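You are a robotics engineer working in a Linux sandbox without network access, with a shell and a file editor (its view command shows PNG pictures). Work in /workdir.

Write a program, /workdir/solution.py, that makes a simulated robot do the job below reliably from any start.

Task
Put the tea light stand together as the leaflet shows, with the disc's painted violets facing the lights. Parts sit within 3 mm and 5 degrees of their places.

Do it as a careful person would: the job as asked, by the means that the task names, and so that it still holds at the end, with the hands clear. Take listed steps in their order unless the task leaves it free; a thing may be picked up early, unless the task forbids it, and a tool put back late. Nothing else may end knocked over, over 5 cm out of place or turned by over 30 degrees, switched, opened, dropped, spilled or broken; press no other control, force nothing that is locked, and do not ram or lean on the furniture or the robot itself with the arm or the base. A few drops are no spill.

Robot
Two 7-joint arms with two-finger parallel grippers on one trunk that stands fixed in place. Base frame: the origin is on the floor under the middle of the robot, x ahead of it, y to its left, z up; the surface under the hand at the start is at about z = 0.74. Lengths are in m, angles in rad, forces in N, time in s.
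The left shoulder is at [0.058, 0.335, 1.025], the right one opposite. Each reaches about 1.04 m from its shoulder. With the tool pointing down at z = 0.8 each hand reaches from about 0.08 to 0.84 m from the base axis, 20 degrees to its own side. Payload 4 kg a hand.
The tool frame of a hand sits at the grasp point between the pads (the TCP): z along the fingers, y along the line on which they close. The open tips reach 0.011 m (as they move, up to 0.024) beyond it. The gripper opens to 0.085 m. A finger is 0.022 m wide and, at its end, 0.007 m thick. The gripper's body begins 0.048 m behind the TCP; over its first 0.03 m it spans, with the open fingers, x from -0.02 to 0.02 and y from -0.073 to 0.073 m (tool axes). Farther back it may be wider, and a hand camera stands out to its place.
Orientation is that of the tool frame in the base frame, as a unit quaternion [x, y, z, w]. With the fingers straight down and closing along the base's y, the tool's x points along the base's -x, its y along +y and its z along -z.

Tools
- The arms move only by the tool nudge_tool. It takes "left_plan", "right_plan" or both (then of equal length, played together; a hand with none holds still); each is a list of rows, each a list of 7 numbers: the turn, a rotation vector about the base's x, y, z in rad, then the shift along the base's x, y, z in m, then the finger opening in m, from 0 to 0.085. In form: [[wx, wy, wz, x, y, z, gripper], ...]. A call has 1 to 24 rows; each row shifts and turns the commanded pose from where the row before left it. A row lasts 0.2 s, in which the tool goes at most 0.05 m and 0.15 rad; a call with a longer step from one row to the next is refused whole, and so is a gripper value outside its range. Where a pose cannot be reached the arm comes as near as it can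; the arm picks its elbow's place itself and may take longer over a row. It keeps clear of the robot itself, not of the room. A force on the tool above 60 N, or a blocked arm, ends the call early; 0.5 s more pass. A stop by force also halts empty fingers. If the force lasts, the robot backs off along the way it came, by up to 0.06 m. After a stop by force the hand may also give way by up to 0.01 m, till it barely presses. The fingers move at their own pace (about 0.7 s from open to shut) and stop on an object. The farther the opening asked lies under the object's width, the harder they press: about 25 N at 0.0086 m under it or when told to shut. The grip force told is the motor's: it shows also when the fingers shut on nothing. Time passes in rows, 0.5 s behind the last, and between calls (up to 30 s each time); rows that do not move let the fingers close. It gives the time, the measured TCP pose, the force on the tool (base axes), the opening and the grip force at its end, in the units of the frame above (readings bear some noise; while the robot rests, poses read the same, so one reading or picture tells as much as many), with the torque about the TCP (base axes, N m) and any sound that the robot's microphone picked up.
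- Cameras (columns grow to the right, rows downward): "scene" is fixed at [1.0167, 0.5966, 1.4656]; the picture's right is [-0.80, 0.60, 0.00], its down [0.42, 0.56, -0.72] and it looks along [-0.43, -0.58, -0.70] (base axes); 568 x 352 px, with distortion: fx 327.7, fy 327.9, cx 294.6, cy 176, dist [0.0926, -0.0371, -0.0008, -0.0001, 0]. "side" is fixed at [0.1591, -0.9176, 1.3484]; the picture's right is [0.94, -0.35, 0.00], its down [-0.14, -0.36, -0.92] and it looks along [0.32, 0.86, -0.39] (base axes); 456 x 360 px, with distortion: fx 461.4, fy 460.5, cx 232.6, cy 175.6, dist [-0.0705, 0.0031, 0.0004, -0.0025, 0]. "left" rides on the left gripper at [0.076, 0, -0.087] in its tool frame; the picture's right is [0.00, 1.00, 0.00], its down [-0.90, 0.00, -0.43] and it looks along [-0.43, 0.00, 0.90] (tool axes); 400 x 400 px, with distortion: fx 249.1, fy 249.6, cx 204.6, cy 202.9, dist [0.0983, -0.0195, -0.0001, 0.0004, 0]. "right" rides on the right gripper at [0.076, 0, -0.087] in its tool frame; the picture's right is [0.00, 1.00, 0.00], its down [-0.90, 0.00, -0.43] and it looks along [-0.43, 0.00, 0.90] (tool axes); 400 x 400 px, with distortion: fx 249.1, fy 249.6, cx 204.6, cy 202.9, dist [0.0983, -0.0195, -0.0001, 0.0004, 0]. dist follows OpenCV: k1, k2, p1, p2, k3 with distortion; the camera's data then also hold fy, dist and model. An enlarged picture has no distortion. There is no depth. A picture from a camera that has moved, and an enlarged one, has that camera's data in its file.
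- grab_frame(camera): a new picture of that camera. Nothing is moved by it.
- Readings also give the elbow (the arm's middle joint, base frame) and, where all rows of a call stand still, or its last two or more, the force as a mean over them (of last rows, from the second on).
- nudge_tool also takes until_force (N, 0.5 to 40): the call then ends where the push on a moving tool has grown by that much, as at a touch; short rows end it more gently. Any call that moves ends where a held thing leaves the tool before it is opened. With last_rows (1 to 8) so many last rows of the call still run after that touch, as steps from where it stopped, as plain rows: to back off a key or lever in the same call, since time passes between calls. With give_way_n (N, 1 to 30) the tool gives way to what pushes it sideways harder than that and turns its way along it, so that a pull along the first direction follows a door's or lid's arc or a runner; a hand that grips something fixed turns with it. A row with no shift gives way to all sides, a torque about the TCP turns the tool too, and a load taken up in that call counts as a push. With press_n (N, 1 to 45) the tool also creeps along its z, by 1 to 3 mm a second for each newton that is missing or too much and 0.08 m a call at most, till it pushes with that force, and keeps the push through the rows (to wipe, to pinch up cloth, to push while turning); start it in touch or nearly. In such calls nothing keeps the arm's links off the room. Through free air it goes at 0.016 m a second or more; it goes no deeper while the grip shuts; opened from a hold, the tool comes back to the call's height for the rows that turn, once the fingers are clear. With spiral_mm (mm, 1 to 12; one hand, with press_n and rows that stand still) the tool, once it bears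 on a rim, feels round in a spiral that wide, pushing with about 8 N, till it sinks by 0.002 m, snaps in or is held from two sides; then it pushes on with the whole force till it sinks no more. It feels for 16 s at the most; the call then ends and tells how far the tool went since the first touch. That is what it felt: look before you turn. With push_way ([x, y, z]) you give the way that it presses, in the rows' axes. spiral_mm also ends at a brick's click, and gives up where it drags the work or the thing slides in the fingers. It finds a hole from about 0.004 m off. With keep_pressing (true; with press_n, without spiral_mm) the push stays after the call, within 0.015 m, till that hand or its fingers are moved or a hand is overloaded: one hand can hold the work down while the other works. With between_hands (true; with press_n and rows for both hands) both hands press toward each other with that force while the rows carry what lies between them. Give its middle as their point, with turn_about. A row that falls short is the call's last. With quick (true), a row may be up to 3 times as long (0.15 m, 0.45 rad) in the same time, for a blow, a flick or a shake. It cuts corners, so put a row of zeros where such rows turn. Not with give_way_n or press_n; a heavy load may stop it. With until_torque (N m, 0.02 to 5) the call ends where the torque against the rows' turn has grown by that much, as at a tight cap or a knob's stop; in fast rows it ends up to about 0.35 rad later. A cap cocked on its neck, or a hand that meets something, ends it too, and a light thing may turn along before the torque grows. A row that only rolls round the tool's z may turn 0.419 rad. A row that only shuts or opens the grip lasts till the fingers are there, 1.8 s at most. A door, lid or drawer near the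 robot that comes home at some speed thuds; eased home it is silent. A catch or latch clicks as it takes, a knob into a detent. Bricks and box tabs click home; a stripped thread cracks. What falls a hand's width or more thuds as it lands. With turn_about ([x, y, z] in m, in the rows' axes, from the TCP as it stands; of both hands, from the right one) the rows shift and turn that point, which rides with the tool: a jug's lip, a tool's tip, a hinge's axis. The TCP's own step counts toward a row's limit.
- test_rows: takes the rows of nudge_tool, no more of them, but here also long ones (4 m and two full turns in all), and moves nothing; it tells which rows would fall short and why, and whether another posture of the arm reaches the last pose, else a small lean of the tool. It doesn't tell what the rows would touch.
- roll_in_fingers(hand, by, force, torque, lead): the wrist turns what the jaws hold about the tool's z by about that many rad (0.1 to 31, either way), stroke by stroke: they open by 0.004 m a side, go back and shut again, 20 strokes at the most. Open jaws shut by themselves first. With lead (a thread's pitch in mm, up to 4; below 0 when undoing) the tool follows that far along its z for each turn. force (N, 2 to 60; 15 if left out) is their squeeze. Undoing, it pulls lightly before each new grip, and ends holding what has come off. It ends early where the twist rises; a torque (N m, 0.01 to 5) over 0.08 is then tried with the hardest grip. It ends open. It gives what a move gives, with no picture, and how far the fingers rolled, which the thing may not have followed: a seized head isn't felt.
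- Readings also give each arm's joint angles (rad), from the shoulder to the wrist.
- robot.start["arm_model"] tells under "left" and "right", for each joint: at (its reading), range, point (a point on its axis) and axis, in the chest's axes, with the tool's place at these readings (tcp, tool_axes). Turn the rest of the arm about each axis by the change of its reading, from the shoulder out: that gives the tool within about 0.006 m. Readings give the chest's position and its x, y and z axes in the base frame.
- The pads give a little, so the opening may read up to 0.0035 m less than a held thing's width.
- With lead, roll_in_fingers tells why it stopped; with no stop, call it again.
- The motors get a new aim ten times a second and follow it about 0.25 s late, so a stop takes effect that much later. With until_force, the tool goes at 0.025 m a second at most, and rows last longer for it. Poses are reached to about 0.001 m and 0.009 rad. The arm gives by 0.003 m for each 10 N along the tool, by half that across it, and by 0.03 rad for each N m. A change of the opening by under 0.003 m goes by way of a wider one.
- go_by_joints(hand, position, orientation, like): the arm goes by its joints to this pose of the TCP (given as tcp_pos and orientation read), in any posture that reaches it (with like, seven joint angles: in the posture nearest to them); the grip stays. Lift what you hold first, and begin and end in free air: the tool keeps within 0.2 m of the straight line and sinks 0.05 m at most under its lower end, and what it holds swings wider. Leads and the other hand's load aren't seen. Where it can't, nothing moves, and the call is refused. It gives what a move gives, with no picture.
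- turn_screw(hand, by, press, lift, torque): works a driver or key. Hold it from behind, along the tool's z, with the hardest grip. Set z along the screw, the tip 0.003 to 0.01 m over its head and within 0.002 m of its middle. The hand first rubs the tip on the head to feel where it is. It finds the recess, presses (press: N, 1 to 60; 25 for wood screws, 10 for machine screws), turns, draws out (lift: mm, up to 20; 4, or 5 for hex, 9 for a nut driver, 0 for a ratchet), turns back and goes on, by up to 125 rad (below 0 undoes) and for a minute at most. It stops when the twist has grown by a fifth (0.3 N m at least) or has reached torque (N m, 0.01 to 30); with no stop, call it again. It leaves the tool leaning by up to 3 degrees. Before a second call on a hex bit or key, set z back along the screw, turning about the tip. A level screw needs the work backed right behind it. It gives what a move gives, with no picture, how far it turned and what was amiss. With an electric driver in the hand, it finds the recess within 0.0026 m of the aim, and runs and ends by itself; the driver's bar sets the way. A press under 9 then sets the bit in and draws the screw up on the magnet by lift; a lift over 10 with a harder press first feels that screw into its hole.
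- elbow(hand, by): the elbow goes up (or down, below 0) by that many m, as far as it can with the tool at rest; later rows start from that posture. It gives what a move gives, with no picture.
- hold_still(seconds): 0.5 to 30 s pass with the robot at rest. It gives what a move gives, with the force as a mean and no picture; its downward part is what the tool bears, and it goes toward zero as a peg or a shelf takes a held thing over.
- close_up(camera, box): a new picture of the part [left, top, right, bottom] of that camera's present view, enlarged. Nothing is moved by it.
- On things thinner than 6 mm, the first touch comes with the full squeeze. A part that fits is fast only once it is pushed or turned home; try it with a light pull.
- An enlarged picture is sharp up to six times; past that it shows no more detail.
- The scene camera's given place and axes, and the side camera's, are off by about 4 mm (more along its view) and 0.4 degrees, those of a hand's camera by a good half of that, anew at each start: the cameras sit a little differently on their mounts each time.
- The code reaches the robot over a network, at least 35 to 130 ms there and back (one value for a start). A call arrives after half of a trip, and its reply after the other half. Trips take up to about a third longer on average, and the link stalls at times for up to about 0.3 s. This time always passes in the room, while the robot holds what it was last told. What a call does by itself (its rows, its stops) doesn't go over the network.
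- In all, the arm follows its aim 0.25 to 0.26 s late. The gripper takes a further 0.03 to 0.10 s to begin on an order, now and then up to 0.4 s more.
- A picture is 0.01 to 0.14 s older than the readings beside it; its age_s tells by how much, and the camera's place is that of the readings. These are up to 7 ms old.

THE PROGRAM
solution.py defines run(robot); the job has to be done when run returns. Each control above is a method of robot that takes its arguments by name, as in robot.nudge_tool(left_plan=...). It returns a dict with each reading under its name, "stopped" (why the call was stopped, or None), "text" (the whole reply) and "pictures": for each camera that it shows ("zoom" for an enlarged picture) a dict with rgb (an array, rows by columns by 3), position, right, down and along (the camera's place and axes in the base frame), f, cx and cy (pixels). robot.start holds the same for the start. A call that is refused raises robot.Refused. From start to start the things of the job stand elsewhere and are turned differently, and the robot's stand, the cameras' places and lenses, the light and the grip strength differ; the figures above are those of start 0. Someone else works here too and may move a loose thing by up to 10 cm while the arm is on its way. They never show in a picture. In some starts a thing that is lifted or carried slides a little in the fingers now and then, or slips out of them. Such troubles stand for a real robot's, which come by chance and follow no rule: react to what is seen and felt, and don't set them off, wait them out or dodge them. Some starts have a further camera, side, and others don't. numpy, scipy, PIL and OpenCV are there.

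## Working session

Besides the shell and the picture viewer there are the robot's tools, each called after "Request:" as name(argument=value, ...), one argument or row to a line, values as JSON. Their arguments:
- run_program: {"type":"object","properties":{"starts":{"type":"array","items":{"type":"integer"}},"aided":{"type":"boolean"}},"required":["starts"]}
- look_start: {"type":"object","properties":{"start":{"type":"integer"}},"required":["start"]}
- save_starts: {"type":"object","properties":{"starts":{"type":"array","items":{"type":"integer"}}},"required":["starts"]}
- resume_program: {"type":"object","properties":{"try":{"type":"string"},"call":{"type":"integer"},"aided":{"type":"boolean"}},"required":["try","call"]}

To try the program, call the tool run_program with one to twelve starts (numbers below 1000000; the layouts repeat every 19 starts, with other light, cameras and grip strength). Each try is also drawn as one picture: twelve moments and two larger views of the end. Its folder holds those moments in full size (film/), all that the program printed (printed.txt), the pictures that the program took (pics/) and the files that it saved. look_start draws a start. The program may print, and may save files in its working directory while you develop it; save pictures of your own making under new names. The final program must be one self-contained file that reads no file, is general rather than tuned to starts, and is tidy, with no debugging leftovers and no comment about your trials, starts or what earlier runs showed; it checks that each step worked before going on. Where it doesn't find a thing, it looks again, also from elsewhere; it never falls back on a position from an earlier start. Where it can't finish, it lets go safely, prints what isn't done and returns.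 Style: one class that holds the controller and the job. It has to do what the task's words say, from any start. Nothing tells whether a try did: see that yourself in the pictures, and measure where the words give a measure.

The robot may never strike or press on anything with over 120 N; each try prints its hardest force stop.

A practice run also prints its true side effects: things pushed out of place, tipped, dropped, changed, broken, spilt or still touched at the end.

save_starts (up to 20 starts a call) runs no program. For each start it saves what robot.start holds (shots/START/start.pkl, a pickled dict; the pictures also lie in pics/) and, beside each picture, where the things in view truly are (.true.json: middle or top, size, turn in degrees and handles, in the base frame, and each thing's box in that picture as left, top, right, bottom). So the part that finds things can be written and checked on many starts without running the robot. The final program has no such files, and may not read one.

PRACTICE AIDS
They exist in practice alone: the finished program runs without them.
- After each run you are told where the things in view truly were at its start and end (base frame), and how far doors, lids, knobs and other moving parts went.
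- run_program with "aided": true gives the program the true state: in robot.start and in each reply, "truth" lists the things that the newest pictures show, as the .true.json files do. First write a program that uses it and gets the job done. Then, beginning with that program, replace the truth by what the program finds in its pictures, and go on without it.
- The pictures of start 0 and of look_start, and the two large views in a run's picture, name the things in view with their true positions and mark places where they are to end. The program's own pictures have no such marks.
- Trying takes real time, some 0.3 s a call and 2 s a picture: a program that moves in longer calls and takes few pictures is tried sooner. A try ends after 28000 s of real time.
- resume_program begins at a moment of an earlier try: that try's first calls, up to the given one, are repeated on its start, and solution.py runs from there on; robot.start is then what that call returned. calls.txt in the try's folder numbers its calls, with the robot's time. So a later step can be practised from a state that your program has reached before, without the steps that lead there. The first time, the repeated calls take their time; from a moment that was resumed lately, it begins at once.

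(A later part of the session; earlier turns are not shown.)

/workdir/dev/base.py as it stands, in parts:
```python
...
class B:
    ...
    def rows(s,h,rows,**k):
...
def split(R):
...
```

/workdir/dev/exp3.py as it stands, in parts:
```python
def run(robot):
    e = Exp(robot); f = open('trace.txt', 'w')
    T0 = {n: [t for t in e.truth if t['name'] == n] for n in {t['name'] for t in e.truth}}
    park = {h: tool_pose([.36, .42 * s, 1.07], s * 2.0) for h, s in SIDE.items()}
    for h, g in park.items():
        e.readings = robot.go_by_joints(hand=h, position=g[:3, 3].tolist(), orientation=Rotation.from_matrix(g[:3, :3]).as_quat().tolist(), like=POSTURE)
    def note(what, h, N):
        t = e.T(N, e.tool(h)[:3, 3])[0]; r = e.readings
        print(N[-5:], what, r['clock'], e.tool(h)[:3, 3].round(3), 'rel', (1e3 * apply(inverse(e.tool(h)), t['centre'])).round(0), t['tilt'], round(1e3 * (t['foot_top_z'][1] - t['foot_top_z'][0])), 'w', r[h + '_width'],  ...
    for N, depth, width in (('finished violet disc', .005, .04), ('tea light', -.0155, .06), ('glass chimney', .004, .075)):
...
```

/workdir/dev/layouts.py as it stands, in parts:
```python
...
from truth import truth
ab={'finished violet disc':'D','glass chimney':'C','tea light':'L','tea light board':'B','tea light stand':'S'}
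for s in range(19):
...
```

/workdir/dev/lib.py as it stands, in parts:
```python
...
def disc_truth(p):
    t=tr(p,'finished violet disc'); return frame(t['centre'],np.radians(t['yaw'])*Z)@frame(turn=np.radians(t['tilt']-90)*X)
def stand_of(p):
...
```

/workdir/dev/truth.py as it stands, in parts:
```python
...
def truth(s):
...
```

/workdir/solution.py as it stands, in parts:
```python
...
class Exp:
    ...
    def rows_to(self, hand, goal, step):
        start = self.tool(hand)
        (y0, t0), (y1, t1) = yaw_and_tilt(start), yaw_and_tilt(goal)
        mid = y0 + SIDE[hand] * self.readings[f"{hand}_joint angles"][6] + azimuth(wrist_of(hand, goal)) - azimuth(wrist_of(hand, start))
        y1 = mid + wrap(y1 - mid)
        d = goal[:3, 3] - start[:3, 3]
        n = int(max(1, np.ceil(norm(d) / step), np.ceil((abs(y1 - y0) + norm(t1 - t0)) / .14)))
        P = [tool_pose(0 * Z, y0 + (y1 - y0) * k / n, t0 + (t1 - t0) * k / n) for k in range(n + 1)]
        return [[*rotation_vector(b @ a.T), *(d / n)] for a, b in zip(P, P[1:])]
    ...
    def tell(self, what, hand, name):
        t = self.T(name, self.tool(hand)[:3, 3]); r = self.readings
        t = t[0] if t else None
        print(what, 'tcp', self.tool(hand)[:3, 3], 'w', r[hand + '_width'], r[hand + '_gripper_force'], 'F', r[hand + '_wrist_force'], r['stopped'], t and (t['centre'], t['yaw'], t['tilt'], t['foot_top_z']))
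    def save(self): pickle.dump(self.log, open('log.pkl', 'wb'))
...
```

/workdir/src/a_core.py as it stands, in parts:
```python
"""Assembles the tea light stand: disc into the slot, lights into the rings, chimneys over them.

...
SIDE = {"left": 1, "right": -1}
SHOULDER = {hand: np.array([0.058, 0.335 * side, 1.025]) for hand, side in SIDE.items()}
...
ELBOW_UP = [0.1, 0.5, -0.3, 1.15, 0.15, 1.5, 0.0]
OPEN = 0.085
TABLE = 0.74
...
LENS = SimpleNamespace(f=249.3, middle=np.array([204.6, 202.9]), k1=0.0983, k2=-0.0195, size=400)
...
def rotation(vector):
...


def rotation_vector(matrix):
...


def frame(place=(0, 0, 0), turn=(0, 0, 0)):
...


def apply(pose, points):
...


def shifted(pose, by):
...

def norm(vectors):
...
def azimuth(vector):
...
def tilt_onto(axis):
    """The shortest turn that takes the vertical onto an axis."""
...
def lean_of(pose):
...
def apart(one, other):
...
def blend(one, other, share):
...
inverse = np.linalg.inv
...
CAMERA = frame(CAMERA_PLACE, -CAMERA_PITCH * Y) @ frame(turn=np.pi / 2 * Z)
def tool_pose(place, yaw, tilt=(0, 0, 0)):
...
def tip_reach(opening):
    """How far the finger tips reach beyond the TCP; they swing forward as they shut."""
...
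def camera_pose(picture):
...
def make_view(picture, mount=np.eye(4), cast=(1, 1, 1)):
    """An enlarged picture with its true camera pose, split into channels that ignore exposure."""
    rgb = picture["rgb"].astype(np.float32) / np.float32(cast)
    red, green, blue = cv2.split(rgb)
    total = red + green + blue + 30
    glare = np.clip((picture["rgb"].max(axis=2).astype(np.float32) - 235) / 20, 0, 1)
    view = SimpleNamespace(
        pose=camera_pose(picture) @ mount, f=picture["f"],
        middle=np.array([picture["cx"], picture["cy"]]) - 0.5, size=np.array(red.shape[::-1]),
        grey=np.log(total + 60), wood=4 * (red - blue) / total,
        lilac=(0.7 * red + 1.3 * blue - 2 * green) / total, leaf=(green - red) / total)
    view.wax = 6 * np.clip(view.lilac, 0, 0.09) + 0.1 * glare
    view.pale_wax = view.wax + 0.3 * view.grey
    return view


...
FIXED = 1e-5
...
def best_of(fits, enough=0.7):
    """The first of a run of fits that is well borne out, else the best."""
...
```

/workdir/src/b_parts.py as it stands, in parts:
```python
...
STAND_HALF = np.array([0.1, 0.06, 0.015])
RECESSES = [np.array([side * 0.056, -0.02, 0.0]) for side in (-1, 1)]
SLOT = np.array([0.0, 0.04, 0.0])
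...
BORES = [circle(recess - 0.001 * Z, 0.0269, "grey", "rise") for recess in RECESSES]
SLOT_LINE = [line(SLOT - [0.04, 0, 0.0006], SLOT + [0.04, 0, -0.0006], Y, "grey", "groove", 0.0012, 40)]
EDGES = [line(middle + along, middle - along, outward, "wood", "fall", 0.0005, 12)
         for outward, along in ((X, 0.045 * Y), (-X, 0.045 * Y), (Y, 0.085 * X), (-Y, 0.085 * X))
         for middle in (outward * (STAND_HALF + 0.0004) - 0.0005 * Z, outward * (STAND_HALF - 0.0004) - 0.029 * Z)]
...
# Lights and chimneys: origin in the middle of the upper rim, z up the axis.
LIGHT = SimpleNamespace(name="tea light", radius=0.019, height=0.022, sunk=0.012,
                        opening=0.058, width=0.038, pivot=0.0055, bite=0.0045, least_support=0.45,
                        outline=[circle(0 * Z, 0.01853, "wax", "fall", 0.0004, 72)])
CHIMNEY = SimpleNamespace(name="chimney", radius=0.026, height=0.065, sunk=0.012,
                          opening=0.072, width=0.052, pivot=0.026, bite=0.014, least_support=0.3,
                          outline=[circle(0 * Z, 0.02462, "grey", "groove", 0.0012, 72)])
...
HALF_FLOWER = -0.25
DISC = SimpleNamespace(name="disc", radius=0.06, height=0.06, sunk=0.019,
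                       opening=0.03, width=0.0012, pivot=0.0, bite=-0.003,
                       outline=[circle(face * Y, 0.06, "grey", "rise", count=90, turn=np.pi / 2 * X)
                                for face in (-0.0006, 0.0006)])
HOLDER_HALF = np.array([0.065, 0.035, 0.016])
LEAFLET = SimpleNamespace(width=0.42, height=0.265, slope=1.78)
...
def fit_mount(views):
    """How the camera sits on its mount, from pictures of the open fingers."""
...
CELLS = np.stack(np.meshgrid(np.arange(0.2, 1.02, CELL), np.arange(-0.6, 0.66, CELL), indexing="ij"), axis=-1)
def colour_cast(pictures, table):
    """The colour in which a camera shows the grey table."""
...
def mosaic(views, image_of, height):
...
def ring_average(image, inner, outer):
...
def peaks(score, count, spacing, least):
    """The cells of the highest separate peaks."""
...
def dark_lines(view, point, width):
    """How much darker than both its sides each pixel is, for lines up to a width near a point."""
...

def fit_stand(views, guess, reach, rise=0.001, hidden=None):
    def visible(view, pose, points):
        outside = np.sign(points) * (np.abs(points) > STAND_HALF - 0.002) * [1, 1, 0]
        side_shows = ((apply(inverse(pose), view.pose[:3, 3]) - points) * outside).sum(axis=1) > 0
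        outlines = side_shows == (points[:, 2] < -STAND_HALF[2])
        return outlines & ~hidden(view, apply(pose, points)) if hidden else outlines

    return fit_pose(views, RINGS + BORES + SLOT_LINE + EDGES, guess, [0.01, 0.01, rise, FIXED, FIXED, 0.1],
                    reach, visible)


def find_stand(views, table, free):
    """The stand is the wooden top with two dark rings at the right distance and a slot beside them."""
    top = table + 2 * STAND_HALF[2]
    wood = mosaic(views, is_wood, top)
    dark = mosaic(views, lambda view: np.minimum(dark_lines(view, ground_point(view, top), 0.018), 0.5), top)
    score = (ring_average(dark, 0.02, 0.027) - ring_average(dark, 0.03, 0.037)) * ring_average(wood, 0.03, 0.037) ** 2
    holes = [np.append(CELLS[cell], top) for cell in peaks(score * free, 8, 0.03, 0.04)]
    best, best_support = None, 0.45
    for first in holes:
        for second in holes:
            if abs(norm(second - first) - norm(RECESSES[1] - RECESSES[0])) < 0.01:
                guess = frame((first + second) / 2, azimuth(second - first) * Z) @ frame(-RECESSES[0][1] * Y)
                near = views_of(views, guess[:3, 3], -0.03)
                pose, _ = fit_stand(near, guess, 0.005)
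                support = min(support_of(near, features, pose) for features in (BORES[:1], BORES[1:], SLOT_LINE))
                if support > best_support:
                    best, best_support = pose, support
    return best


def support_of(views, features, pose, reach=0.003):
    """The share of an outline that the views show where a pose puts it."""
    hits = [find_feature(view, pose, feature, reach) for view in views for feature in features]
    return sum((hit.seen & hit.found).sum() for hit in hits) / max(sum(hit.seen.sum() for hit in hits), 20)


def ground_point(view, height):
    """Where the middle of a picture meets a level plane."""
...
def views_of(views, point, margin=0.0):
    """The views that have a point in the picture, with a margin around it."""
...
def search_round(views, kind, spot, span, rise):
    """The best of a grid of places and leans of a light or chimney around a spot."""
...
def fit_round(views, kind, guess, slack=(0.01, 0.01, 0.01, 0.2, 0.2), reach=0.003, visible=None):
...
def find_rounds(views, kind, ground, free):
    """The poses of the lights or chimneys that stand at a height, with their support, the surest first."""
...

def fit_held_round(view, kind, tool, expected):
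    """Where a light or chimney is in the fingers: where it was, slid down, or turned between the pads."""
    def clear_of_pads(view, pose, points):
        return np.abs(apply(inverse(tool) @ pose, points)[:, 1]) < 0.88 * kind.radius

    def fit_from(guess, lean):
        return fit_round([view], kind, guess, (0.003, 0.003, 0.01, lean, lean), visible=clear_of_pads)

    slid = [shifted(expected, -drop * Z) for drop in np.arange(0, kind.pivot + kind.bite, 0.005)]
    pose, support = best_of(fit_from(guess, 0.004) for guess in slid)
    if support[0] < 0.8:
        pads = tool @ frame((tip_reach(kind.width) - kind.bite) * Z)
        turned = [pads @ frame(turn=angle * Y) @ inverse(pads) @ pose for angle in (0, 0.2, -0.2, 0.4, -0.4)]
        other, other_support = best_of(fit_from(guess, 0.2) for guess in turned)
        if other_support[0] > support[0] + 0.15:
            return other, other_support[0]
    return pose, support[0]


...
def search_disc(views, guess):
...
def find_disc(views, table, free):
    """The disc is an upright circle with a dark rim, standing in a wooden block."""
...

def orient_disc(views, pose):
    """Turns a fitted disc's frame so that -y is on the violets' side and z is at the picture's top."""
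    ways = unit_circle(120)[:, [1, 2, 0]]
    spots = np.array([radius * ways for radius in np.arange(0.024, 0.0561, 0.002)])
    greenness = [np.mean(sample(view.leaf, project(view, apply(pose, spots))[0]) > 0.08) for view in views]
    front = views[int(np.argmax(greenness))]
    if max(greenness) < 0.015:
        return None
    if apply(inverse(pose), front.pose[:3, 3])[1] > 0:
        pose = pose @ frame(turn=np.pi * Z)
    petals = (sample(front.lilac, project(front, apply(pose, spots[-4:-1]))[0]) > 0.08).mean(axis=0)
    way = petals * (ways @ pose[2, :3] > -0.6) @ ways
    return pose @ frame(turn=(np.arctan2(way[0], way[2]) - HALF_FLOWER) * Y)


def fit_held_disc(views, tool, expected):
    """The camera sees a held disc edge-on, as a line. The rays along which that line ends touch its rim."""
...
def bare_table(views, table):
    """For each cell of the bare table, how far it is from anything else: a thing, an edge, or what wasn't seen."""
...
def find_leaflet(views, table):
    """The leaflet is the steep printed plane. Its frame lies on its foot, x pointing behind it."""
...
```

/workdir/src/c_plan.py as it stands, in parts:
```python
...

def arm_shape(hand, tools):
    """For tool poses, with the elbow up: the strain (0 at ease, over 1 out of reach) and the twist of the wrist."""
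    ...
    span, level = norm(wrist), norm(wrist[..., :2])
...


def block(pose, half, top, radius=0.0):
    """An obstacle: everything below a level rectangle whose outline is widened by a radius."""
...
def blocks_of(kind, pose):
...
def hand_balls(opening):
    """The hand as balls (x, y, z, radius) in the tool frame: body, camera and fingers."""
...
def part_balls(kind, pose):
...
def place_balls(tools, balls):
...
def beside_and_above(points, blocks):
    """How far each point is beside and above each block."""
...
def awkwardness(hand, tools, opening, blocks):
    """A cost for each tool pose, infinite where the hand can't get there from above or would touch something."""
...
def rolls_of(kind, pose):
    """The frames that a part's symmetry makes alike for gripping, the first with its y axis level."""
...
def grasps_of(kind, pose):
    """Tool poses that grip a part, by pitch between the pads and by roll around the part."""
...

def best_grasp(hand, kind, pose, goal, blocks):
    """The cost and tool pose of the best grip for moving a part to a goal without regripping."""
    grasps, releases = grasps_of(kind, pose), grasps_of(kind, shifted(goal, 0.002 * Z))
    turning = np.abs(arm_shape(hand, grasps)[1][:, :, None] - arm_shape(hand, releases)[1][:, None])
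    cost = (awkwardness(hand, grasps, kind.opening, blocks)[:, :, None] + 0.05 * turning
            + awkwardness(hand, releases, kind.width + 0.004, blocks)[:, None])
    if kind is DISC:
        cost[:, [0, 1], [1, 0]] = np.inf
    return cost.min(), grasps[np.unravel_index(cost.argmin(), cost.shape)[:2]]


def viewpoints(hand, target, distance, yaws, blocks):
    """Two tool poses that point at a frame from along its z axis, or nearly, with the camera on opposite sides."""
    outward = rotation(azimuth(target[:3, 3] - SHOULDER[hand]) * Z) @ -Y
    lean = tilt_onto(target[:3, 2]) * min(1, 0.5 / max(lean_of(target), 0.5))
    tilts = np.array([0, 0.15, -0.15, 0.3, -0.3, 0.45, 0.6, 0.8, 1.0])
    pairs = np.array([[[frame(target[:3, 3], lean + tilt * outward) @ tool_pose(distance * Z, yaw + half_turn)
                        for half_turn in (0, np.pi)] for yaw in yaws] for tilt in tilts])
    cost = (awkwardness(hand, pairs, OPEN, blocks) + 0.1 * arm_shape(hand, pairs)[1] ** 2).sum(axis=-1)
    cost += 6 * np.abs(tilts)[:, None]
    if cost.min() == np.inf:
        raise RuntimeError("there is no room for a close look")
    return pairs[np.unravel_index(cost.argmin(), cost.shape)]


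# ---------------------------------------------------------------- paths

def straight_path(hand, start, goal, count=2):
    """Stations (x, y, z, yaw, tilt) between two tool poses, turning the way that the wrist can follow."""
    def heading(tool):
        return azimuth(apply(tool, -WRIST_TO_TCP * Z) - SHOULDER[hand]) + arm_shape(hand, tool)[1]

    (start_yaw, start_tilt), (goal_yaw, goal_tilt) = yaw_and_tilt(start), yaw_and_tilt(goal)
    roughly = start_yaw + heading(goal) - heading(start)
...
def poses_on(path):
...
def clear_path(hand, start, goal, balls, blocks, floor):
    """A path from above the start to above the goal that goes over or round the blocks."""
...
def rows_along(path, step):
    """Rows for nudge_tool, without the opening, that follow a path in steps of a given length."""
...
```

```bash
cd /workdir && python3 - <<'E'
p='src/c_plan.py'; s=open(p).read()
a=s.index('def best_grasp'); b=s.index('# ---------------------------------------------------------------- paths')
s=s[:a]+'''def best_grasp(hand, kind, pose, goal, blocks):
    """The cost and tool pose of the best grip, as deep as there is room for, that takes a part to a goal."""
    for short in (0, 0.003, 0.005):
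        grasps = grasps_of(kind, pose @ frame(short * Z))
        releases = grasps_of(kind, goal @ frame((short + RELEASE_HEIGHT) * Z))
        turning = np.abs(arm_shape(hand, grasps)[1][:, :, None] - arm_shape(hand, releases)[1][:, None])
        cost = (awkwardness(hand, grasps, kind.opening, blocks)[:, :, None] + 0.05 * turning + 1000 * short
                + awkwardness(hand, releases, kind.width + RELEASE_GAP, blocks)[:, None])
        if kind is DISC:
            cost[:, [0, 1], [1, 0]] = np.inf
        if cost.min() < np.inf:
            break
    return cost.min(), grasps[np.unravel_index(cost.argmin(), cost.shape)[:2]]


def viewpoints(hand, target, distance, blocks, sides=(1, 1)):
    """Two tool poses that point at a frame from above, with the camera well apart along its x or y (`sides`)."""
    outward = rotation(azimuth(target[:3, 3] - SHOULDER[hand]) * Z) @ -Y
    lean = tilt_onto(target[:3, 2]) * 0.5 / max(lean_of(target), 0.5)
    tilts, yaws = map(np.ravel, np.meshgrid([0, 0.15, -0.15, 0.3, -0.3, 0.45, 0.6, 0.8], np.arange(24) * np.pi / 12))
    tools = np.array([frame(target[:3, 3], lean + tilt * outward) @ tool_pose(distance * Z, yaw)
                      for tilt, yaw in zip(tilts, yaws)])
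    cameras = (inverse(target) @ tools @ CAMERA)[:, :3, 3]
    slants = cameras[:, :2] / norm(cameras)[:, None] * sides
    cost = awkwardness(hand, tools, OPEN, blocks) + 0.1 * arm_shape(hand, tools)[1] ** 2 + 3 * np.abs(tilts)
    cost[norm(slants) < 0.28] = np.inf
    pairs = np.where(norm(slants[:, None] - slants) > 0.5, cost[:, None] + cost + np.cos(yaws[:, None] - yaws), np.inf)
    if pairs.min() == np.inf:
        raise RuntimeError("there is no room for a close look")
    return tools[list(np.unravel_index(pairs.argmin(), pairs.shape))]


'''+s[b:]
s=s.replace('''def arm_shape(hand, tools):''','''RELEASE_HEIGHT, RELEASE_GAP = 0.002, 0.012


def arm_shape(hand, tools):''',1)
open(p,'w').write(s)
E
cat > src/d_job.py <<'E'


# ---------------------------------------------------------------- the controller and the job

PARKING = {hand: tool_pose([0.42, 0.56 * side, 1.07], np.pi) for hand, side in SIDE.items()}
SURVEY_STATIONS = [(0.5, 0.34, 0.15), (0.52, 0.21, 0.45), (0.45, 0.04, 0.3), (0.52, -0.1, 0.45)]  # x, y, tilt
SURVEY_BOXES = [(0, 20, 220, 240), (180, 20, 400, 240)]
FINGER_BOXES = [(20, 230, 150, 360), (255, 230, 385, 360)]
DISC_END_BOXES = [(145, 80, 265, 200), (145, 280, 265, 400)]
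PAUSE = [[0] * 6]
MOST_SETBACKS = 14


class Assembler:
    """Does the job with one hand at a time, the other parked. A step that fails raises RuntimeError."""

    def __init__(self, robot):
        self.robot, self.readings = robot, robot.start
        self.arms = {hand: SimpleNamespace(opening=OPEN, offset=0 * Z, skew=np.eye(3), cast=np.ones(3),
                                           mount=np.eye(4), mount_support=0) for hand in SIDE}
        self.hand = "right"
        self.table = TABLE
        self.stand = self.stand_seen_by = self.holder = self.leaflet = self.room = None
        self.seats = [SimpleNamespace(kind=kind, pose=frame(place + (kind.height - kind.sunk) * Z), state="open", hand=None)
                      for kind, places in ((DISC, [SLOT]), (LIGHT, RECESSES), (CHIMNEY, RECESSES)) for place in places]
        self.loose = []
        self.load = None
        self.surveys, self.survey_due = 0, True

    # ------------------------------------------------------------ moving

    @property
    def arm(self):
        return self.arms[self.hand]

    def reading(self, name):
        return self.readings[f"{self.hand}_{name}"]

    def reported_tool(self):
        return frame(self.reading("tcp_pos"), Rotation.from_quat(self.reading("orientation")).as_rotvec())

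    def tool(self):
        """The tool's pose in the frame in which its camera's places are given."""
        pose = shifted(self.reported_tool(), self.arm.offset)
        pose[:3, :3] = self.arm.skew @ pose[:3, :3]
        return pose

    def play(self, rows, **guard):
        """Plays rows, and tells whether the guard ended them."""
        for first in range(0, len(rows), 24):
            plan = [[*map(float, row), self.arm.opening] for row in rows[first:first + 24]]
            self.readings = self.robot.nudge_tool(**{f"{self.hand}_plan": plan}, **guard)
            if self.load and (self.reading("width") < self.load.kind.width / 2
                              or "left the tool" in (self.readings["stopped"] or "")):
                name, self.load = self.load.kind.name, None
                raise RuntimeError(f"the {name} slipped out of the fingers")
            if self.readings["stopped"] and not guard:
                raise RuntimeError(self.readings["stopped"])
            if self.readings["stopped"]:
                return True
        return False

    def grip(self, opening):
        self.arm.opening = opening
        self.play(2 * PAUSE)

    def step_to(self, goal, step):
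        self.play(rows_along(straight_path(self.hand, self.tool(), goal), step) + PAUSE)

    def miss(self, goal):
        """How far the finger tips may be from where a tool pose puts them."""
        return apart(self.tool(), goal) + 0.1 * norm(rotation_vector(self.tool() @ inverse(goal)))

    def move(self, goal, step=0.025):
        for _ in range(3):
            if self.miss(goal) > 0.004:
                self.step_to(goal, step)

    def travel(self, goal, opening=OPEN):
        """Goes up, across and down to a pose, clear of everything. An empty hand takes the opening on the way."""
        start, step = self.tool(), 0.03 if self.load else 0.045
        balls = self.balls() if self.load else np.vstack([self.balls(), hand_balls(opening)])
        path = clear_path(self.hand, start, goal, balls, self.blocks(), self.table + (0 if self.load else 0.13))
        if path[0, 2] > start[2, 3] + 0.002:
            self.step_to(shifted(start, (path[0, 2] - start[2, 3]) * Z), 0.025)
        if not self.load:
            self.arm.opening = opening
        self.play(rows_along(path, step) + PAUSE)
        if path[-1, 2] > goal[2, 3] + 0.002:
            self.move(poses_on(path[-1:])[0])
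        self.move(goal)
        if self.miss(goal) > 0.02:
            raise RuntimeError("the arm fell short")

    def creep(self, stages, step, force):
        """Goes through poses until it touches something, and tells whether it did.

        The arm lands a little off at random, so its offset is averaged over the stages.
        """
        believed = self.tool()
        for count, stage in enumerate(stages, 2):
            if self.play(rows_along(straight_path(self.hand, believed, stage), step), until_force=force):
                return True
            believed = blend(stage, self.tool(), 1 / count)
        return False

    def use(self, hand):
        if hand != self.hand:
            self.travel(PARKING[self.hand])
            self.hand = hand

    def take_posture(self):
        """Raises the hand and parks it with the elbow up."""
        self.move(shifted(self.tool(), max(1.07 - self.tool()[2, 3], 0) * Z))
        place = PARKING[self.hand]
        try:
            self.readings = self.robot.go_by_joints(hand=self.hand, position=place[:3, 3].tolist(), like=ELBOW_UP,
                                                    orientation=Rotation.from_matrix(place[:3, :3]).as_quat().tolist())
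        except self.robot.Refused:
            self.travel(place)

    def balls(self):
        if self.load:
            return np.vstack([hand_balls(self.load.kind.width), part_balls(self.load.kind, self.load.in_hand)])
        return hand_balls(self.arm.opening)

    def blocks(self, without=None):
        """The obstacles, the table first."""
        blocks = [block(np.eye(4), (2, 2), self.table)]
        for pose, half in ((self.stand, STAND_HALF), (self.holder, HOLDER_HALF + 0.003)):
            if pose is not None:
                blocks.append(block(pose, half, self.table + 2 * half[2]))
        if self.leaflet:
            blocks += [block(self.leaflet.pose @ frame((height / LEAFLET.slope + 0.02) * X),
                             (0.035, self.leaflet.half_width), self.table + height)
                       for height in np.linspace(0, LEAFLET.height, 11)[1:]]
        for part in self.loose:
            blocks += blocks_of(part.kind, part.pose) if part is not without else []
        for seat in self.seats:
            blocks += blocks_of(seat.kind, self.stand @ seat.pose) if seat.state != "open" and seat is not without else []
        return np.array(blocks)

    # ------------------------------------------------------------ looking

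    def picture(self, box):
        picture = self.robot.close_up(camera=self.hand, box=[int(round(edge)) for edge in box])["pictures"]["zoom"]
        seen, reported = camera_pose(picture) @ inverse(CAMERA), self.reported_tool()
        self.arm.offset, self.arm.skew = (seen - reported)[:3, 3], seen[:3, :3] @ reported[:3, :3].T
        return picture

    def zoom(self, box):
        return make_view(self.picture(box), self.arm.mount, self.arm.cast)

    def look(self, point, radius):
        """An enlarged view of what is within a radius of a point."""
        local = apply(inverse(self.tool() @ CAMERA @ self.arm.mount), point)
        slope = local[:2] / local[2]
        middle = LENS.middle + LENS.f * slope * (1 + LENS.k1 * norm(slope) ** 2 + LENS.k2 * norm(slope) ** 4)
        half = np.clip(LENS.f * radius / local[2], 34, LENS.size / 2)
        middle = np.clip(middle, half, LENS.size - half)
        return self.zoom([*(middle - half), *(middle + half)])

    def visit(self, target, distance, sides=(1, 1)):
        """Takes the camera to two sides of a target, and yields at each."""
        twist = arm_shape(self.hand, self.tool())[1]
        tools = viewpoints(self.hand, target, distance, self.blocks(), sides)
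        for tool in sorted(tools, key=lambda tool: abs(arm_shape(self.hand, tool)[1] - twist)):
            self.travel(tool)
            yield

    def sight_test(self):
        """A function that tells which points the hand, its load or a thing hides from the camera where it is now."""
        balls, blocks = self.balls(), self.blocks()[2:]
        middles, camera = place_balls(self.tool(), balls), (self.tool() @ CAMERA)[:3, 3]

        def hidden(points):
            probes = points + np.linspace(0.01, 0.65, 30)[:, None, None] * (camera - points)
            beside, above = beside_and_above(probes, blocks)
            return (((beside < 0.002) & (above < 0.001)).any(axis=(0, 2))
                    | (norm(probes[:, :, None] - middles) < balls[:, 3] + 0.003).any(axis=(0, 2)))

        return hidden

    def look_at_stand(self):
        view = self.look(self.stand[:3, 3], 0.12)
        view.hidden = self.sight_test()
        return view

    def measure_stand(self, views):
        stand, support = fit_stand(views, self.stand, 0.008, rise=0.003)
        if support.min() < 0.35:
            raise RuntimeError("the stand isn't where it was")
        self.stand, self.stand_seen_by, self.table = stand, self.hand, stand[2, 3] - 2 * STAND_HALF[2]

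    def examine(self, kind, guess, with_stand=False):
        """The pose of a part from two close views, or None if it isn't there."""
        views, stand_views = [], []
        for _ in self.visit(guess, kind.view_distance, (0, 1) if kind is DISC else (1, 1)):
            views.append(self.look(guess[:3, 3], kind.radius + 0.027))
            stand_views += [self.look_at_stand()] if with_stand else []
        if with_stand:
            self.measure_stand(stand_views)
        return measure_disc(views, guess) if kind is DISC else measure_round(views, kind, guess)

    def sweep(self):
        """Views of this hand's half of the table, from other places each time."""
        side, pictures = SIDE[self.hand], []
        detour = 0.03 * min(self.surveys, 1) * (rotation(2.4 * self.surveys * Z) @ X + X)
        for x, y, tilt in SURVEY_STATIONS:
            self.travel(tool_pose(detour + [x, y * side, 1.07], side * np.pi / 2, -tilt * Y))
            pictures += [self.picture(box) for box in SURVEY_BOXES]
            if self.arm.mount_support < 0.7 and abs(y) < 0.15:
                mount, support = fit_mount([make_view(self.picture(box)) for box in FINGER_BOXES])
                if support > self.arm.mount_support:
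                    self.arm.mount, self.arm.mount_support = mount, support
        self.arm.cast = colour_cast(pictures, self.table)
        return [make_view(picture, self.arm.mount, self.arm.cast) for picture in pictures]

    def survey(self):
        """Finds everything on the table afresh."""
        views = []
        for hand in sorted(SIDE, key=lambda hand: hand != self.hand):
            self.use(hand)
            views += self.sweep()
        self.surveys += 1
        self.leaflet = find_leaflet(views, self.table) or self.leaflet
        free = in_front_of(self.leaflet)
        stand = find_stand(views, self.table, free, self.stand)
        if stand is None:
            raise RuntimeError("the stand isn't in sight")
        self.stand, self.stand_seen_by, self.loose = stand, None, []
        if self.open_seats(DISC):
            disc = find_disc(views, self.table, free)
            if disc is not None:
                self.loose.append(SimpleNamespace(kind=DISC, pose=disc))
                self.holder = self.holder if apart(disc, stand) < 0.09 else disc
        for kind in (LIGHT, CHIMNEY):
            self.loose += [SimpleNamespace(kind=kind, pose=pose) for pose in self.loose_rounds(views, kind, free)]
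        self.room = bare_table(views, self.table)
        self.survey_due = False

    def loose_rounds(self, views, kind, free):
        """As many lights or chimneys as are still wanted, on the table or else astray on the stand."""
        seated = [self.stand @ seat.pose for seat in self.seats if seat.kind is kind and seat.state != "open"]
        found, wanted = [], len(self.open_seats(kind))
        for ground in (self.table, self.stand[2, 3] - 0.01):
            if sum(support > 0.55 for _, support in found) < wanted:
                for pose, support in find_rounds(views, kind, ground, free):
                    if all(apart(pose, other) > 0.03 for other in seated + [known for known, _ in found]):
                        found.append((pose, support))
        return [pose for pose, _ in sorted(found, key=lambda entry: -entry[1])[:wanted]]

    # ------------------------------------------------------------ deciding

    def open_seats(self, kind=None):
        return [seat for seat in self.seats if seat.state == "open" and (kind is None or seat.kind is kind)]

    def best_hand(self, kind, pose, goal, blocks):
        return min((best_grasp(hand, kind, pose, goal, blocks)[0] + 0.3 * (hand != self.hand), hand) for hand in SIDE)

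    def next_pair(self):
        """The next part in the leaflet's order and its seat, paired off so that the least regripping is needed."""
        kind = self.open_seats()[0].kind
        parts, seats = [part for part in self.loose if part.kind is kind], self.open_seats(kind)
        if not parts:
            raise RuntimeError(f"no {kind.name} is in sight")
        cost = np.minimum([[self.best_hand(kind, part.pose, self.stand @ seat.pose, self.blocks(part))[0]
                            for seat in seats] for part in parts], 30)
        pairs = min((list(enumerate(order)) for order in permutations(range(len(seats)), len(parts))),
                    key=lambda pairs: sum(cost[pair] for pair in pairs))
        part, seat = min(pairs, key=lambda pair: cost[pair])
        return parts[part], seats[seat]

    def stopovers(self, part, seat):
        """Poses on the bare table from which a hand can take a part to its seat, the best first."""
        blocks, goal = self.blocks(part), self.stand @ seat.pose
        room = np.minimum(self.room, 0.07)
        score = (room > 0.04) * (CELLS[..., 0] > self.stand[0, 3] - 0.17) * (1 + 8 * room - norm(CELLS - goal[:2, 3]))
        for cell in peaks(score, 40, 0.04, 0.5):
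            spot = frame([*CELLS[cell], self.table + part.kind.height])
            if (beside_and_above(spot[:3, 3], blocks[1:])[0].min() > 0.045
                    and self.best_hand(part.kind, spot, goal, blocks)[0] < np.inf):
                yield spot

    def route(self, part, seat):
        """The hand that is to move a part, and where it sets it down; None stands for the seat itself."""
        blocks = self.blocks(part)
        cost, hand = self.best_hand(part.kind, part.pose, self.stand @ seat.pose, blocks)
        if cost < np.inf:
            return hand, None
        for spot in self.stopovers(part, seat) if part.kind is not DISC else ():
            cost, hand = self.best_hand(part.kind, part.pose, spot, blocks)
            if cost < np.inf:
                return hand, spot
        raise RuntimeError(f"no hand can get at the {part.kind.name}")

    # ------------------------------------------------------------ picking up

    def fetch(self):
        part, seat = self.next_pair()
        hand, stopover = self.route(part, seat)
        self.use(hand)
        if stopover is None and self.stand_seen_by != hand:
            self.measure_stand([self.look_at_stand() for _ in self.visit(self.stand, 0.16)])
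        pose = self.examine(part.kind, part.pose)
        if pose is None:
            raise RuntimeError(f"the {part.kind.name} isn't where it was")
        part.pose = pose
        goal = self.stand @ seat.pose if stopover is None else stopover
        cost, grasp = best_grasp(hand, part.kind, pose, goal, self.blocks(part))
        if cost == np.inf:
            return  # the closer look calls for another route
        self.take_hold(part.kind, pose, grasp)
        self.load.seat, self.load.stopover = seat, stopover
        self.loose = [other for other in self.loose if other is not part]
        self.step_to(shifted(self.tool(), 0.03 * (pose[:3, 2] if part.kind is DISC else Z)), 0.01)

    def take_hold(self, kind, pose, grasp):
        in_hand = inverse(grasp) @ pose
        back = tip_reach(kind.opening) - part_balls(kind, in_hand)[:, 2].min() + 0.025
        self.travel(grasp @ frame(-back * Z), kind.opening)
        self.confirm(kind, pose)
        if self.creep([grasp @ frame(-share * back * Z) for share in (0.7, 0)], 0.005, 4) and self.miss(grasp) > 0.004:
            raise RuntimeError(f"the fingers met something on the way to the {kind.name}")
        self.confirm(kind, pose)
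        self.grip(0.0)
        if not max(kind.width - 0.004, kind.width / 2) < self.reading("width") < kind.width + 0.002:
            self.grip(kind.opening if self.reading("width") > 0.001 else 0.004)
            raise RuntimeError(f"the fingers missed the {kind.name}")
        self.load = SimpleNamespace(kind=kind, in_hand=in_hand, origin=pose, seat=None, stopover=None)

    def confirm(self, kind, pose):
        """Makes sure that a light or chimney is still where the hand is going."""
        if kind is not DISC:
            seen, support = fit_round([self.look(pose[:3, 3], kind.radius + 0.015)], kind, pose,
                                      (0.003, 0.003, 0.002, 0.03, 0.03))
            if support[0] < 0.35 or apart(seen, pose) > 0.005:
                raise RuntimeError(f"the {kind.name} has been moved")

    def measure_load(self):
        """Looks how the load sits in the fingers now."""
        load, tool = self.load, self.tool()
        expected = tool @ load.in_hand
        if load.kind is DISC:
            views = [self.zoom(box) for box in DISC_END_BOXES]
            seen, support = fit_held_disc(views, self.tool(), self.tool() @ load.in_hand), 1
        else:
            view = self.look(expected[:3, 3] - 0.01 * Z, load.kind.radius + 0.02)
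            seen, support = fit_held_round(view, load.kind, self.tool(), self.tool() @ load.in_hand)
        if support > 0.4:
            load.in_hand = inverse(self.tool()) @ seen

    # ------------------------------------------------------------ setting down

    def deliver(self):
        load = self.load
        self.measure_load()
        if load.stopover is None:
            self.insert(load.seat)
        else:
            self.set_down(load.stopover)

    def hover(self, goal):
        """Brings the load over a goal, and gives that goal turned about its axis as suits the hand."""
        kind = self.load.kind
        goals = rolls_of(kind, goal)[:1 if kind is DISC else None]
        tools = shifted(goals, 2 * RELEASE_HEIGHT * Z) @ inverse(self.load.in_hand)
        turning = np.abs(arm_shape(self.hand, tools)[1] - arm_shape(self.hand, self.tool())[1])
        cost = awkwardness(self.hand, tools, kind.width + RELEASE_GAP, self.blocks()) + 0.05 * turning
        if cost.min() == np.inf:
            raise RuntimeError(f"the {kind.name} can't be set down as it is held")
        self.travel(shifted(tools[cost.argmin()], (kind.sunk + 0.024) * Z))
        self.measure_load()
        return goals[cost.argmin()]

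    def lower(self, goal):
        """Lowers the load until it bears on something, and tells how far above the goal that is."""
        tool, sunk = goal @ inverse(self.load.in_hand), self.load.kind.sunk
        if not self.creep([shifted(tool, (sunk + gap) * Z) for gap in (0.02, 0.014, 0.008, 0.004)], 0.004, 4):
            self.creep([shifted(tool, -0.005 * Z)], 0.0012, 4)
        return (self.tool() - tool)[2, 3]

    def insert(self, seat):
        kind = self.load.kind
        goal = self.hover(self.stand @ seat.pose)
        stand, support = fit_stand([self.look_at_stand()], self.stand, 0.005, rise=FIXED)
        if support[0] < 0.3:
            raise RuntimeError("the stand isn't where it was")
        goal = blend(goal, stand @ inverse(self.stand) @ goal, 0.5 if apart(stand, self.stand) < 0.0015 else 1)
        for offset in (0 * Y, Y, -Y, X, -X):
            if self.lower(shifted(goal, 0.0012 * stand[:3, :3] @ offset)) < (0.008 if kind is DISC else 0.0035):
                break
            self.step_to(shifted(self.tool(), 0.02 * Z), 0.01)
            self.measure_load()
        else:
            raise RuntimeError(f"the {kind.name} doesn't go in")
        self.let_go(goal)
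        seat.state, seat.hand = "unchecked", self.hand
        if not self.open_seats():
            self.seats[0].state = "unchecked"

    def set_down(self, spot):
        kind = self.load.kind
        goal = self.hover(spot)
        if self.lower(goal) > 0.012:
            raise RuntimeError(f"something is in the way of the {kind.name}")
        self.let_go(goal)
        self.loose.append(SimpleNamespace(kind=kind, pose=goal))

    def let_go(self, goal):
        """Takes the push off the load, opens the fingers and draws them out upward."""
        kind, tool = self.load.kind, shifted(self.tool(), 0.0005 * Z)
        if kind is DISC:
            self.hold_plumb(goal, tool[2, 3])
        else:
            self.step_to(tool, 0.001)
        self.load = None
        self.grip(kind.opening if kind is DISC else kind.width + RELEASE_GAP)
        self.step_to(shifted(self.tool(), (kind.height + 0.01) * Z), 0.015)

    def hold_plumb(self, goal, height):
        """The slot has play: the disc stays upright only if it is let go plumb and free of the slot's walls."""
        tool = goal @ inverse(self.load.in_hand)
        tool[2, 3] = height
        for attempt in range(12):
            self.step_to(blend(self.tool(), tool, 0.7 if attempt else 1), 0.002)
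            error = inverse(goal) @ self.tool() @ self.load.in_hand
            lean, foot = error[1, 2], error[1, 3] - DISC.radius * error[1, 2]
            if max(abs(lean) / 0.002, abs(foot) / 0.0004) < 1 + 0.15 * attempt:
                break

    # ------------------------------------------------------------ checking

    def check(self, seat):
        """Looks whether a part sits in its place. A disc that leans in the slot is set upright again."""
        self.use(seat.hand)
        kind = seat.kind
        pose = self.examine(kind, self.stand @ seat.pose, with_stand=True)
        goal = self.stand @ seat.pose
        axis = 1 if kind is DISC else 2
        off = np.inf if pose is None or pose[:3, axis] @ goal[:3, axis] < np.cos(0.12) else apart(pose, goal)
        if off < 0.0029:
            seat.state = "done"
        elif kind is DISC and off < 0.008:
            self.take_hold(DISC, goal, best_grasp(self.hand, DISC, goal, goal, self.blocks(seat))[1])
            self.measure_load()
            self.let_go(goal)
        else:
            seat.state = "open"
            self.loose.append(SimpleNamespace(kind=kind, pose=goal if pose is None else pose))
            raise RuntimeError(f"the {kind.name} doesn't sit in its place")

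    # ------------------------------------------------------------ the whole job

    def put_aside(self):
        """Sets the load down where it can be taken up again."""
        load = self.load
        self.set_down(load.origin if load.kind is DISC else next(self.stopovers(load, load.seat), load.origin))

    def advance(self):
        unchecked = [seat for seat in self.seats if seat.state == "unchecked"]
        if self.survey_due:
            if self.load:
                self.put_aside()
            self.survey()
        elif self.load:
            self.deliver()
        elif unchecked:
            self.check(unchecked[-1])
        else:
            self.fetch()

    def undone(self):
        return [seat.kind.name for seat in self.seats if seat.state != "done"]

    def run(self):
        for self.hand in ("left", "right"):
            self.take_posture()
        setbacks = 0
        for _ in range(80):
            if not self.undone() or setbacks > MOST_SETBACKS:
                break
            try:
                self.advance()
            except (RuntimeError, self.robot.Refused) as setback:
                print(f"Looking again: {setback}.")
                setbacks, self.survey_due = setbacks + 1, True
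        self.travel(PARKING[self.hand])
        print(f"Not in place: {', '.join(self.undone())}." if self.undone() else "The stand is assembled.")


def run(robot):
    Assembler(robot).run()
E
python3 - <<'E'
p='/workdir/src/b_parts.py'; s=open(p).read()
s=s.replace('radius=0.019, height=0.022, sunk=0.012,','radius=0.019, height=0.022, sunk=0.012, view_distance=0.13,')
s=s.replace('radius=0.026, height=0.065, sunk=0.012,','radius=0.026, height=0.065, sunk=0.012, view_distance=0.09,')
s=s.replace('radius=0.06, height=0.06, sunk=0.019,','radius=0.06, height=0.06, sunk=0.019, view_distance=0.12,')
s=s.replace('''def fit_stand(views, guess, reach, rise=0.001, hidden=None):
    def visible(view, pose, points):
        outside = np.sign(points) * (np.abs(points) > STAND_HALF - 0.002) * [1, 1, 0]
        side_shows = ((apply(inverse(pose), view.pose[:3, 3]) - points) * outside).sum(axis=1) > 0
        outlines = side_shows == (points[:, 2] < -STAND_HALF[2])
        return outlines & ~hidden(view, apply(pose, points)) if hidden else outlines
''','''def in_front_of(leaflet):
    """The mask of the cells that the leaflet doesn't cover or hide."""
    if leaflet is None:
        return np.ones(CELLS.shape[:2], bool)
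    local = apply(inverse(leaflet.pose), np.insert(CELLS, 2, 0, axis=-1))
    return (local[..., 0] < 0) | (np.abs(local[..., 1]) > LEAFLET.width - leaflet.half_width)


def fit_stand(views, guess, reach, rise=0.001):
    def visible(view, pose, points):
        outside = np.sign(points) * (np.abs(points) > STAND_HALF - 0.002) * [1, 1, 0]
        side_shows = ((apply(inverse(pose), view.pose[:3, 3]) - points) * outside).sum(axis=1) > 0
        outlines = side_shows == (points[:, 2] < -STAND_HALF[2])
        return outlines & ~view.hidden(apply(pose, points)) if view.hidden else outlines
''')
a=s.index('def find_stand'); b=s.index('def support_of')
s=s[:a]+'''def find_stand(views, table, free, last_pose=None):
    """The stand is the wooden top with two dark rings at the right distance and a slot beside them."""
    if last_pose is not None:
        near = views_of(views, last_pose[:3, 3], -0.03)
        if support_of(near, EDGES, last_pose) > 0.6:
            return last_pose
    top = table + 2 * STAND_HALF[2]
    wood = mosaic(views, is_wood, top)
    dark = mosaic(views, lambda view: np.minimum(dark_lines(view, ground_point(view, top), 0.018), 0.5), top)
    score = (ring_average(dark, 0.02, 0.027) - ring_average(dark, 0.03, 0.037)) * ring_average(wood, 0.03, 0.037) ** 2
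    holes = [np.append(CELLS[cell], top) for cell in peaks(score * free, 8, 0.03, 0.04)]
    best, best_support = None, 0.45
    for first, second in permutations(holes, 2):
        if abs(norm(second - first) - norm(RECESSES[1] - RECESSES[0])) < 0.01:
            guess = frame((first + second) / 2, azimuth(second - first) * Z) @ frame(-RECESSES[0][1] * Y)
            near = views_of(views, guess[:3, 3], -0.03)
            pose, _ = fit_stand(near, guess, 0.005)
            support = min(support_of(near, features, pose) for features in (BORES[:1], BORES[1:], SLOT_LINE))
            if support > best_support:
                best, best_support = pose, support
    return best


'''+s[b:]
s=s.replace('''def fit_held_round(''','''def measure_round(views, kind, guess):
    """The pose of a light or chimney from close views, or None. One that hardly leans stands flat."""
    pose, support = best_of(fit_round(views, kind, start) for start in
                            (guess, search_round(views, kind, guess[:3, 3], 0.0125, 0.008)))
    if support.mean() < 0.45 or support.min() < 0.25:
        return None
    if lean_of(pose) < 0.085:
        pose, _ = fit_round(views, kind, frame(pose[:3, 3]), (0.01, 0.01, 0.01, FIXED, FIXED), 0.002)
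    return pose


def fit_held_round(''')
s=s.replace('''def orient_disc(views, pose):
    """Turns a fitted disc's frame so that -y is on the violets' side and z is at the picture's top."""
''','''def measure_disc(views, guess):
    """The pose of the disc from close views of both faces, or None. The leaves tell its front, the half flower its top."""
    pose, support = search_disc(views, guess)
    if support.mean() < 0.5:
        return None
''')
s=s.replace('''    return pose @ frame(turn=(np.arctan2(way[0], way[2]) - HALF_FLOWER) * Y)
''','''    roll = np.arctan2(way[0], way[2]) - HALF_FLOWER
    return pose @ frame(turn=roll * Y) if abs(roll) > 0.3 else pose
''')
open(p,'w').write(s)
p='/workdir/src/a_core.py'; s=open(p).read()
s=s.replace('pose=camera_pose(picture) @ mount, f=picture["f"],','pose=camera_pose(picture) @ mount, f=picture["f"], hidden=None,')
open(p,'w').write(s)
E
cat > dev/hooks.py <<'E'


# ======== development hooks
import pickle, time, traceback
np.set_printoptions(precision=1, suppress=True, linewidth=250)
_LOG = []; _F = open('trace.txt', 'w'); _JOB = []; _D = [0]
def _fmt(v):
    if isinstance(v, np.ndarray) and v.shape == (4, 4):
        up = v[:3, 2] * (1 if v[2, 2] > -.3 else -1)
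        return f"<{1e3 * v[:3, 3]} y{np.degrees(azimuth(v[:3, 0])):.1f} t{np.degrees(tilt_onto(up))[:2]}>"
    if isinstance(v, np.ndarray): return str(np.round(v, 2).tolist()) if v.size < 10 else f'arr{v.shape}'
    if isinstance(v, SimpleNamespace): return getattr(v, 'name', None) or (v.kind.name + _fmt(getattr(v, 'pose', '')) if hasattr(v, 'kind') else 'v')
    if isinstance(v, (list, tuple)): return '(' + ' '.join(map(_fmt, v[:6])) + ')'
    if isinstance(v, (float, np.floating)): return f'{v:.4f}'
    return '' if isinstance(v, Assembler) else str(v)
def _say(*a):
    print(f"{_JOB[0].readings['clock']:6.1f} #{len(_LOG):3d} {_JOB[0].hand[0]}", '  ' * _D[0], *a, file=_F, flush=True)
def _truth(j):
    ts = [t for t in j.readings.get('truth') or [] if t['name'] in ('tea light', 'glass chimney', 'finished violet disc')]
    if not ts: return ''
    t = min(ts, key=lambda t: norm(t['centre'] - j.tool()[:3, 3])); return f"TRUE {t['name'][-5:]} {t['centre']} t{t['tilt']}"
def _wrap(owner, name, enter=False, state=False):
    f = owner[name] if isinstance(owner, dict) else getattr(owner, name)
    def g(*a, **k):
        if enter: _say(name, *map(_fmt, a)); _D[0] += 1
        t = time.process_time()
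        try: r = f(*a, **k)
        except Exception as e:
            if enter: _say('!!', name, repr(e)[:200])
            raise
        finally:
            if enter: _D[0] -= 1
        j = _JOB[0]
        if not enter or state:
            _say(name, *([] if enter else map(_fmt, a)), '->', _fmt(r), *((_fmt(j.tool()), 'w', j.reading('width'), 'F', j.reading('wrist_force'), 'in', _fmt(j.load.in_hand) if j.load else '', _truth(j)) if state else (f'{time.process_time() - t:.1f}s',)))
        return r
    if isinstance(owner, dict): owner[name] = g
    else: setattr(owner, name, g)
for _n in 'survey fetch deliver check put_aside insert set_down'.split(): _wrap(Assembler, _n, enter=True)
for _n in 'take_hold hover let_go'.split(): _wrap(Assembler, _n, enter=True, state=True)
for _n in 'creep lower measure_load hold_plumb grip'.split(): _wrap(Assembler, _n, state=True)
for _n in 'next_pair route loose_rounds'.split(): _wrap(Assembler, _n)
for _n in 'fit_mount fit_stand find_disc find_rounds measure_round measure_disc fit_held_round'.split(): _wrap(globals(), _n)
_picture = Assembler.picture
def _logged(self, box):
    import sys
    p = dict(_picture(self, box)); fr = sys._getframe(1)
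    while fr.f_code.co_name in ('zoom', 'look', '<listcomp>', 'g'): fr = fr.f_back
    q = {k: v for k, v in p.items() if k != 'rgb'}
    q.update(jpg=cv2.imencode('.png', p['rgb'])[1], tag=fr.f_code.co_name, cam=self.hand, box=box, tool=self.tool(), width=self.reading('width'), mount=self.arm.mount, cast=self.arm.cast, truth=self.readings.get('truth'), stand=self.stand, joints=self.reading('joint angles'), load=self.load and (self.load.kind.name, self.load.in_hand))
    _LOG.append(q); return p
Assembler.picture = _logged
_travel = Assembler.travel
def _travel2(self, goal, *a):
    try: _travel(self, goal, *a)
    finally:
        st, tw = arm_shape(self.hand, goal)
        _say('travel', _fmt(goal), f'miss {1e3 * self.miss(goal):.1f} strain {st:.2f} twist {tw:.2f}', 'q', np.round(self.reading('joint angles'), 2).tolist())
Assembler.travel = _travel2
MOST_SETBACKS = 5
def run(robot):
    j = Assembler(robot); _JOB[:] = [j]
    try: j.run()
    except Exception: print(traceback.format_exc()[-700:])
    finally:
        for q in _LOG:
            if q['tag'] == 'sweep' and q['box'][1] < 100: q['mount'], q['cast'] = j.arms[q['cam']].mount, j.arms[q['cam']].cast
        pickle.dump(_LOG, open('log.pkl', 'wb'))
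E
cat > dev/build.sh <<'E'
#!/bin/sh
# build.sh [extra files...]: dev build with hooks; build.sh final: clean
cd /workdir
if [ "$1" = final ]; then cat src/[a-d]_*.py > solution.py; else cat src/[a-d]_*.py dev/hooks.py "$@" > solution.py; fi
python3 -m py_compile solution.py && wc -l solution.py
E
chmod +x dev/build.sh; dev/build.sh; sed -i "s/\[ab\]_/[a-d]_/" dev/lib.py; cat dev/layouts.py; df -h /workdir | tail -1
```

```text
1407 solution.py
import sys; sys.path.insert(0,'/workdir/dev')
from truth import truth
ab={'finished violet disc':'D','glass chimney':'C','tea light':'L','tea light board':'B','tea light stand':'S'}
for s in range(19):
    print(s,' '.join(f"{ab.get(t['name'],t['name'])}({t['centre'][0]:.2f},{t['centre'][1]:.2f}"+(f",{t['yaw']:.0f}" if ab.get(t['name']) in 'DS' else f",z{t['foot_top_z'][0]*1000-740:.0f},t{t['tilt']}" if ab.get(t['name']) in 'CL' else '')+')' for t in truth(s) if t['name'] in ab), {t['name'] for t in truth(s) if t['name'] not in ab}-{'violet disc holder'})
/dev/vda        252G  2.5G   79G   4% /
```

```bash
cd /workdir && wc -l src/*.py dev/hooks.py solution.py && cat dev/truth.py && python3 - <<'E'
import sys; sys.path.insert(0,'/workdir/dev')
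from truth import truth
for t in truth(2): print(t)
E
```

```text
   255 src/a_core.py
   420 src/b_parts.py
   171 src/c_plan.py
   493 src/d_job.py
    68 dev/hooks.py
  1407 solution.py
  2814 total
import json,glob
def truth(s):
    out={}
    for f in sorted(glob.glob(f'/workdir/shots/{s}/pics/*.true.json')):
        for t in json.load(open(f))['things']:
            out[(t['name'],tuple(t['centre']))]=t
    return sorted(out.values(),key=lambda t:t['name'])
if __name__=='__main__':
    for s in range(19):
        print(s)
        for t in truth(s):
            print('   ',t['name'],t['centre'],t['size'],t['yaw'],t['tilt'],t['foot_top_z'],{k:v for k,v in t.items() if k not in('name','centre','size','yaw','tilt','foot_top_z','box')})
{'name': 'finished violet disc', 'centre': [0.571, 0.412, 0.81], 'size': [0.12, 0.12, 0.001], 'yaw': -87.0, 'tilt': 93, 'foot_top_z': [0.75, 0.87], 'box': [133, 154, 157, 195]}
{'name': 'glass chimney', 'centre': [0.618, -0.155, 0.778], 'size': [0.052, 0.052, 0.065], 'yaw': -75.0, 'tilt': 16, 'foot_top_z': [0.738, 0.818], 'box': [304, 226, 343, 275]}
{'name': 'glass chimney', 'centre': [0.402, -0.018, 0.772], 'size': [0.052, 0.052, 0.065], 'yaw': -35.0, 'tilt': 0, 'foot_top_z': [0.74, 0.805], 'box': [156, 235, 189, 284]}
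{'name': 'tea light', 'centre': [0.472, 0.026, 0.758], 'size': [0.038, 0.038, 0.022], 'yaw': 19.0, 'tilt': 30, 'foot_top_z': [0.737, 0.78], 'box': [188, 237, 206, 261]}
{'name': 'tea light', 'centre': [0.579, -0.232, 0.751], 'size': [0.038, 0.038, 0.022], 'yaw': 36.0, 'tilt': 0, 'foot_top_z': [0.74, 0.762], 'box': [330, 275, 355, 299]}
{'name': 'tea light board', 'centre': [0.563, -0.05, 0.744], 'size': [0.18, 0.17, 0.009], 'yaw': -90.0, 'tilt': 0, 'foot_top_z': [0.74, 0.749], 'box': [199, 232, 309, 290]}
{'name': 'tea light leaflet', 'centre': [0.794, 0.144, 0.873], 'size': [0.42, 0.193, 0.265], 'yaw': -90.0, 'tilt': 0, 'foot_top_z': [0.74, 1.005], 'box': [199, 97, 374, 243]}
{'name': 'tea light stand', 'centre': [0.512, 0.199, 0.755], 'size': [0.2, 0.12, 0.03], 'yaw': -50.0, 'tilt': 0, 'foot_top_z': [0.74, 0.77], 'box': [112, 206, 216, 241]}
{'name': 'violet disc holder', 'centre': [0.574, 0.412, 0.756], 'size': [0.13, 0.07, 0.032], 'yaw': -87.0, 'tilt': 0, 'foot_top_z': [0.74, 0.772], 'box': [123, 186, 171, 207]}
```

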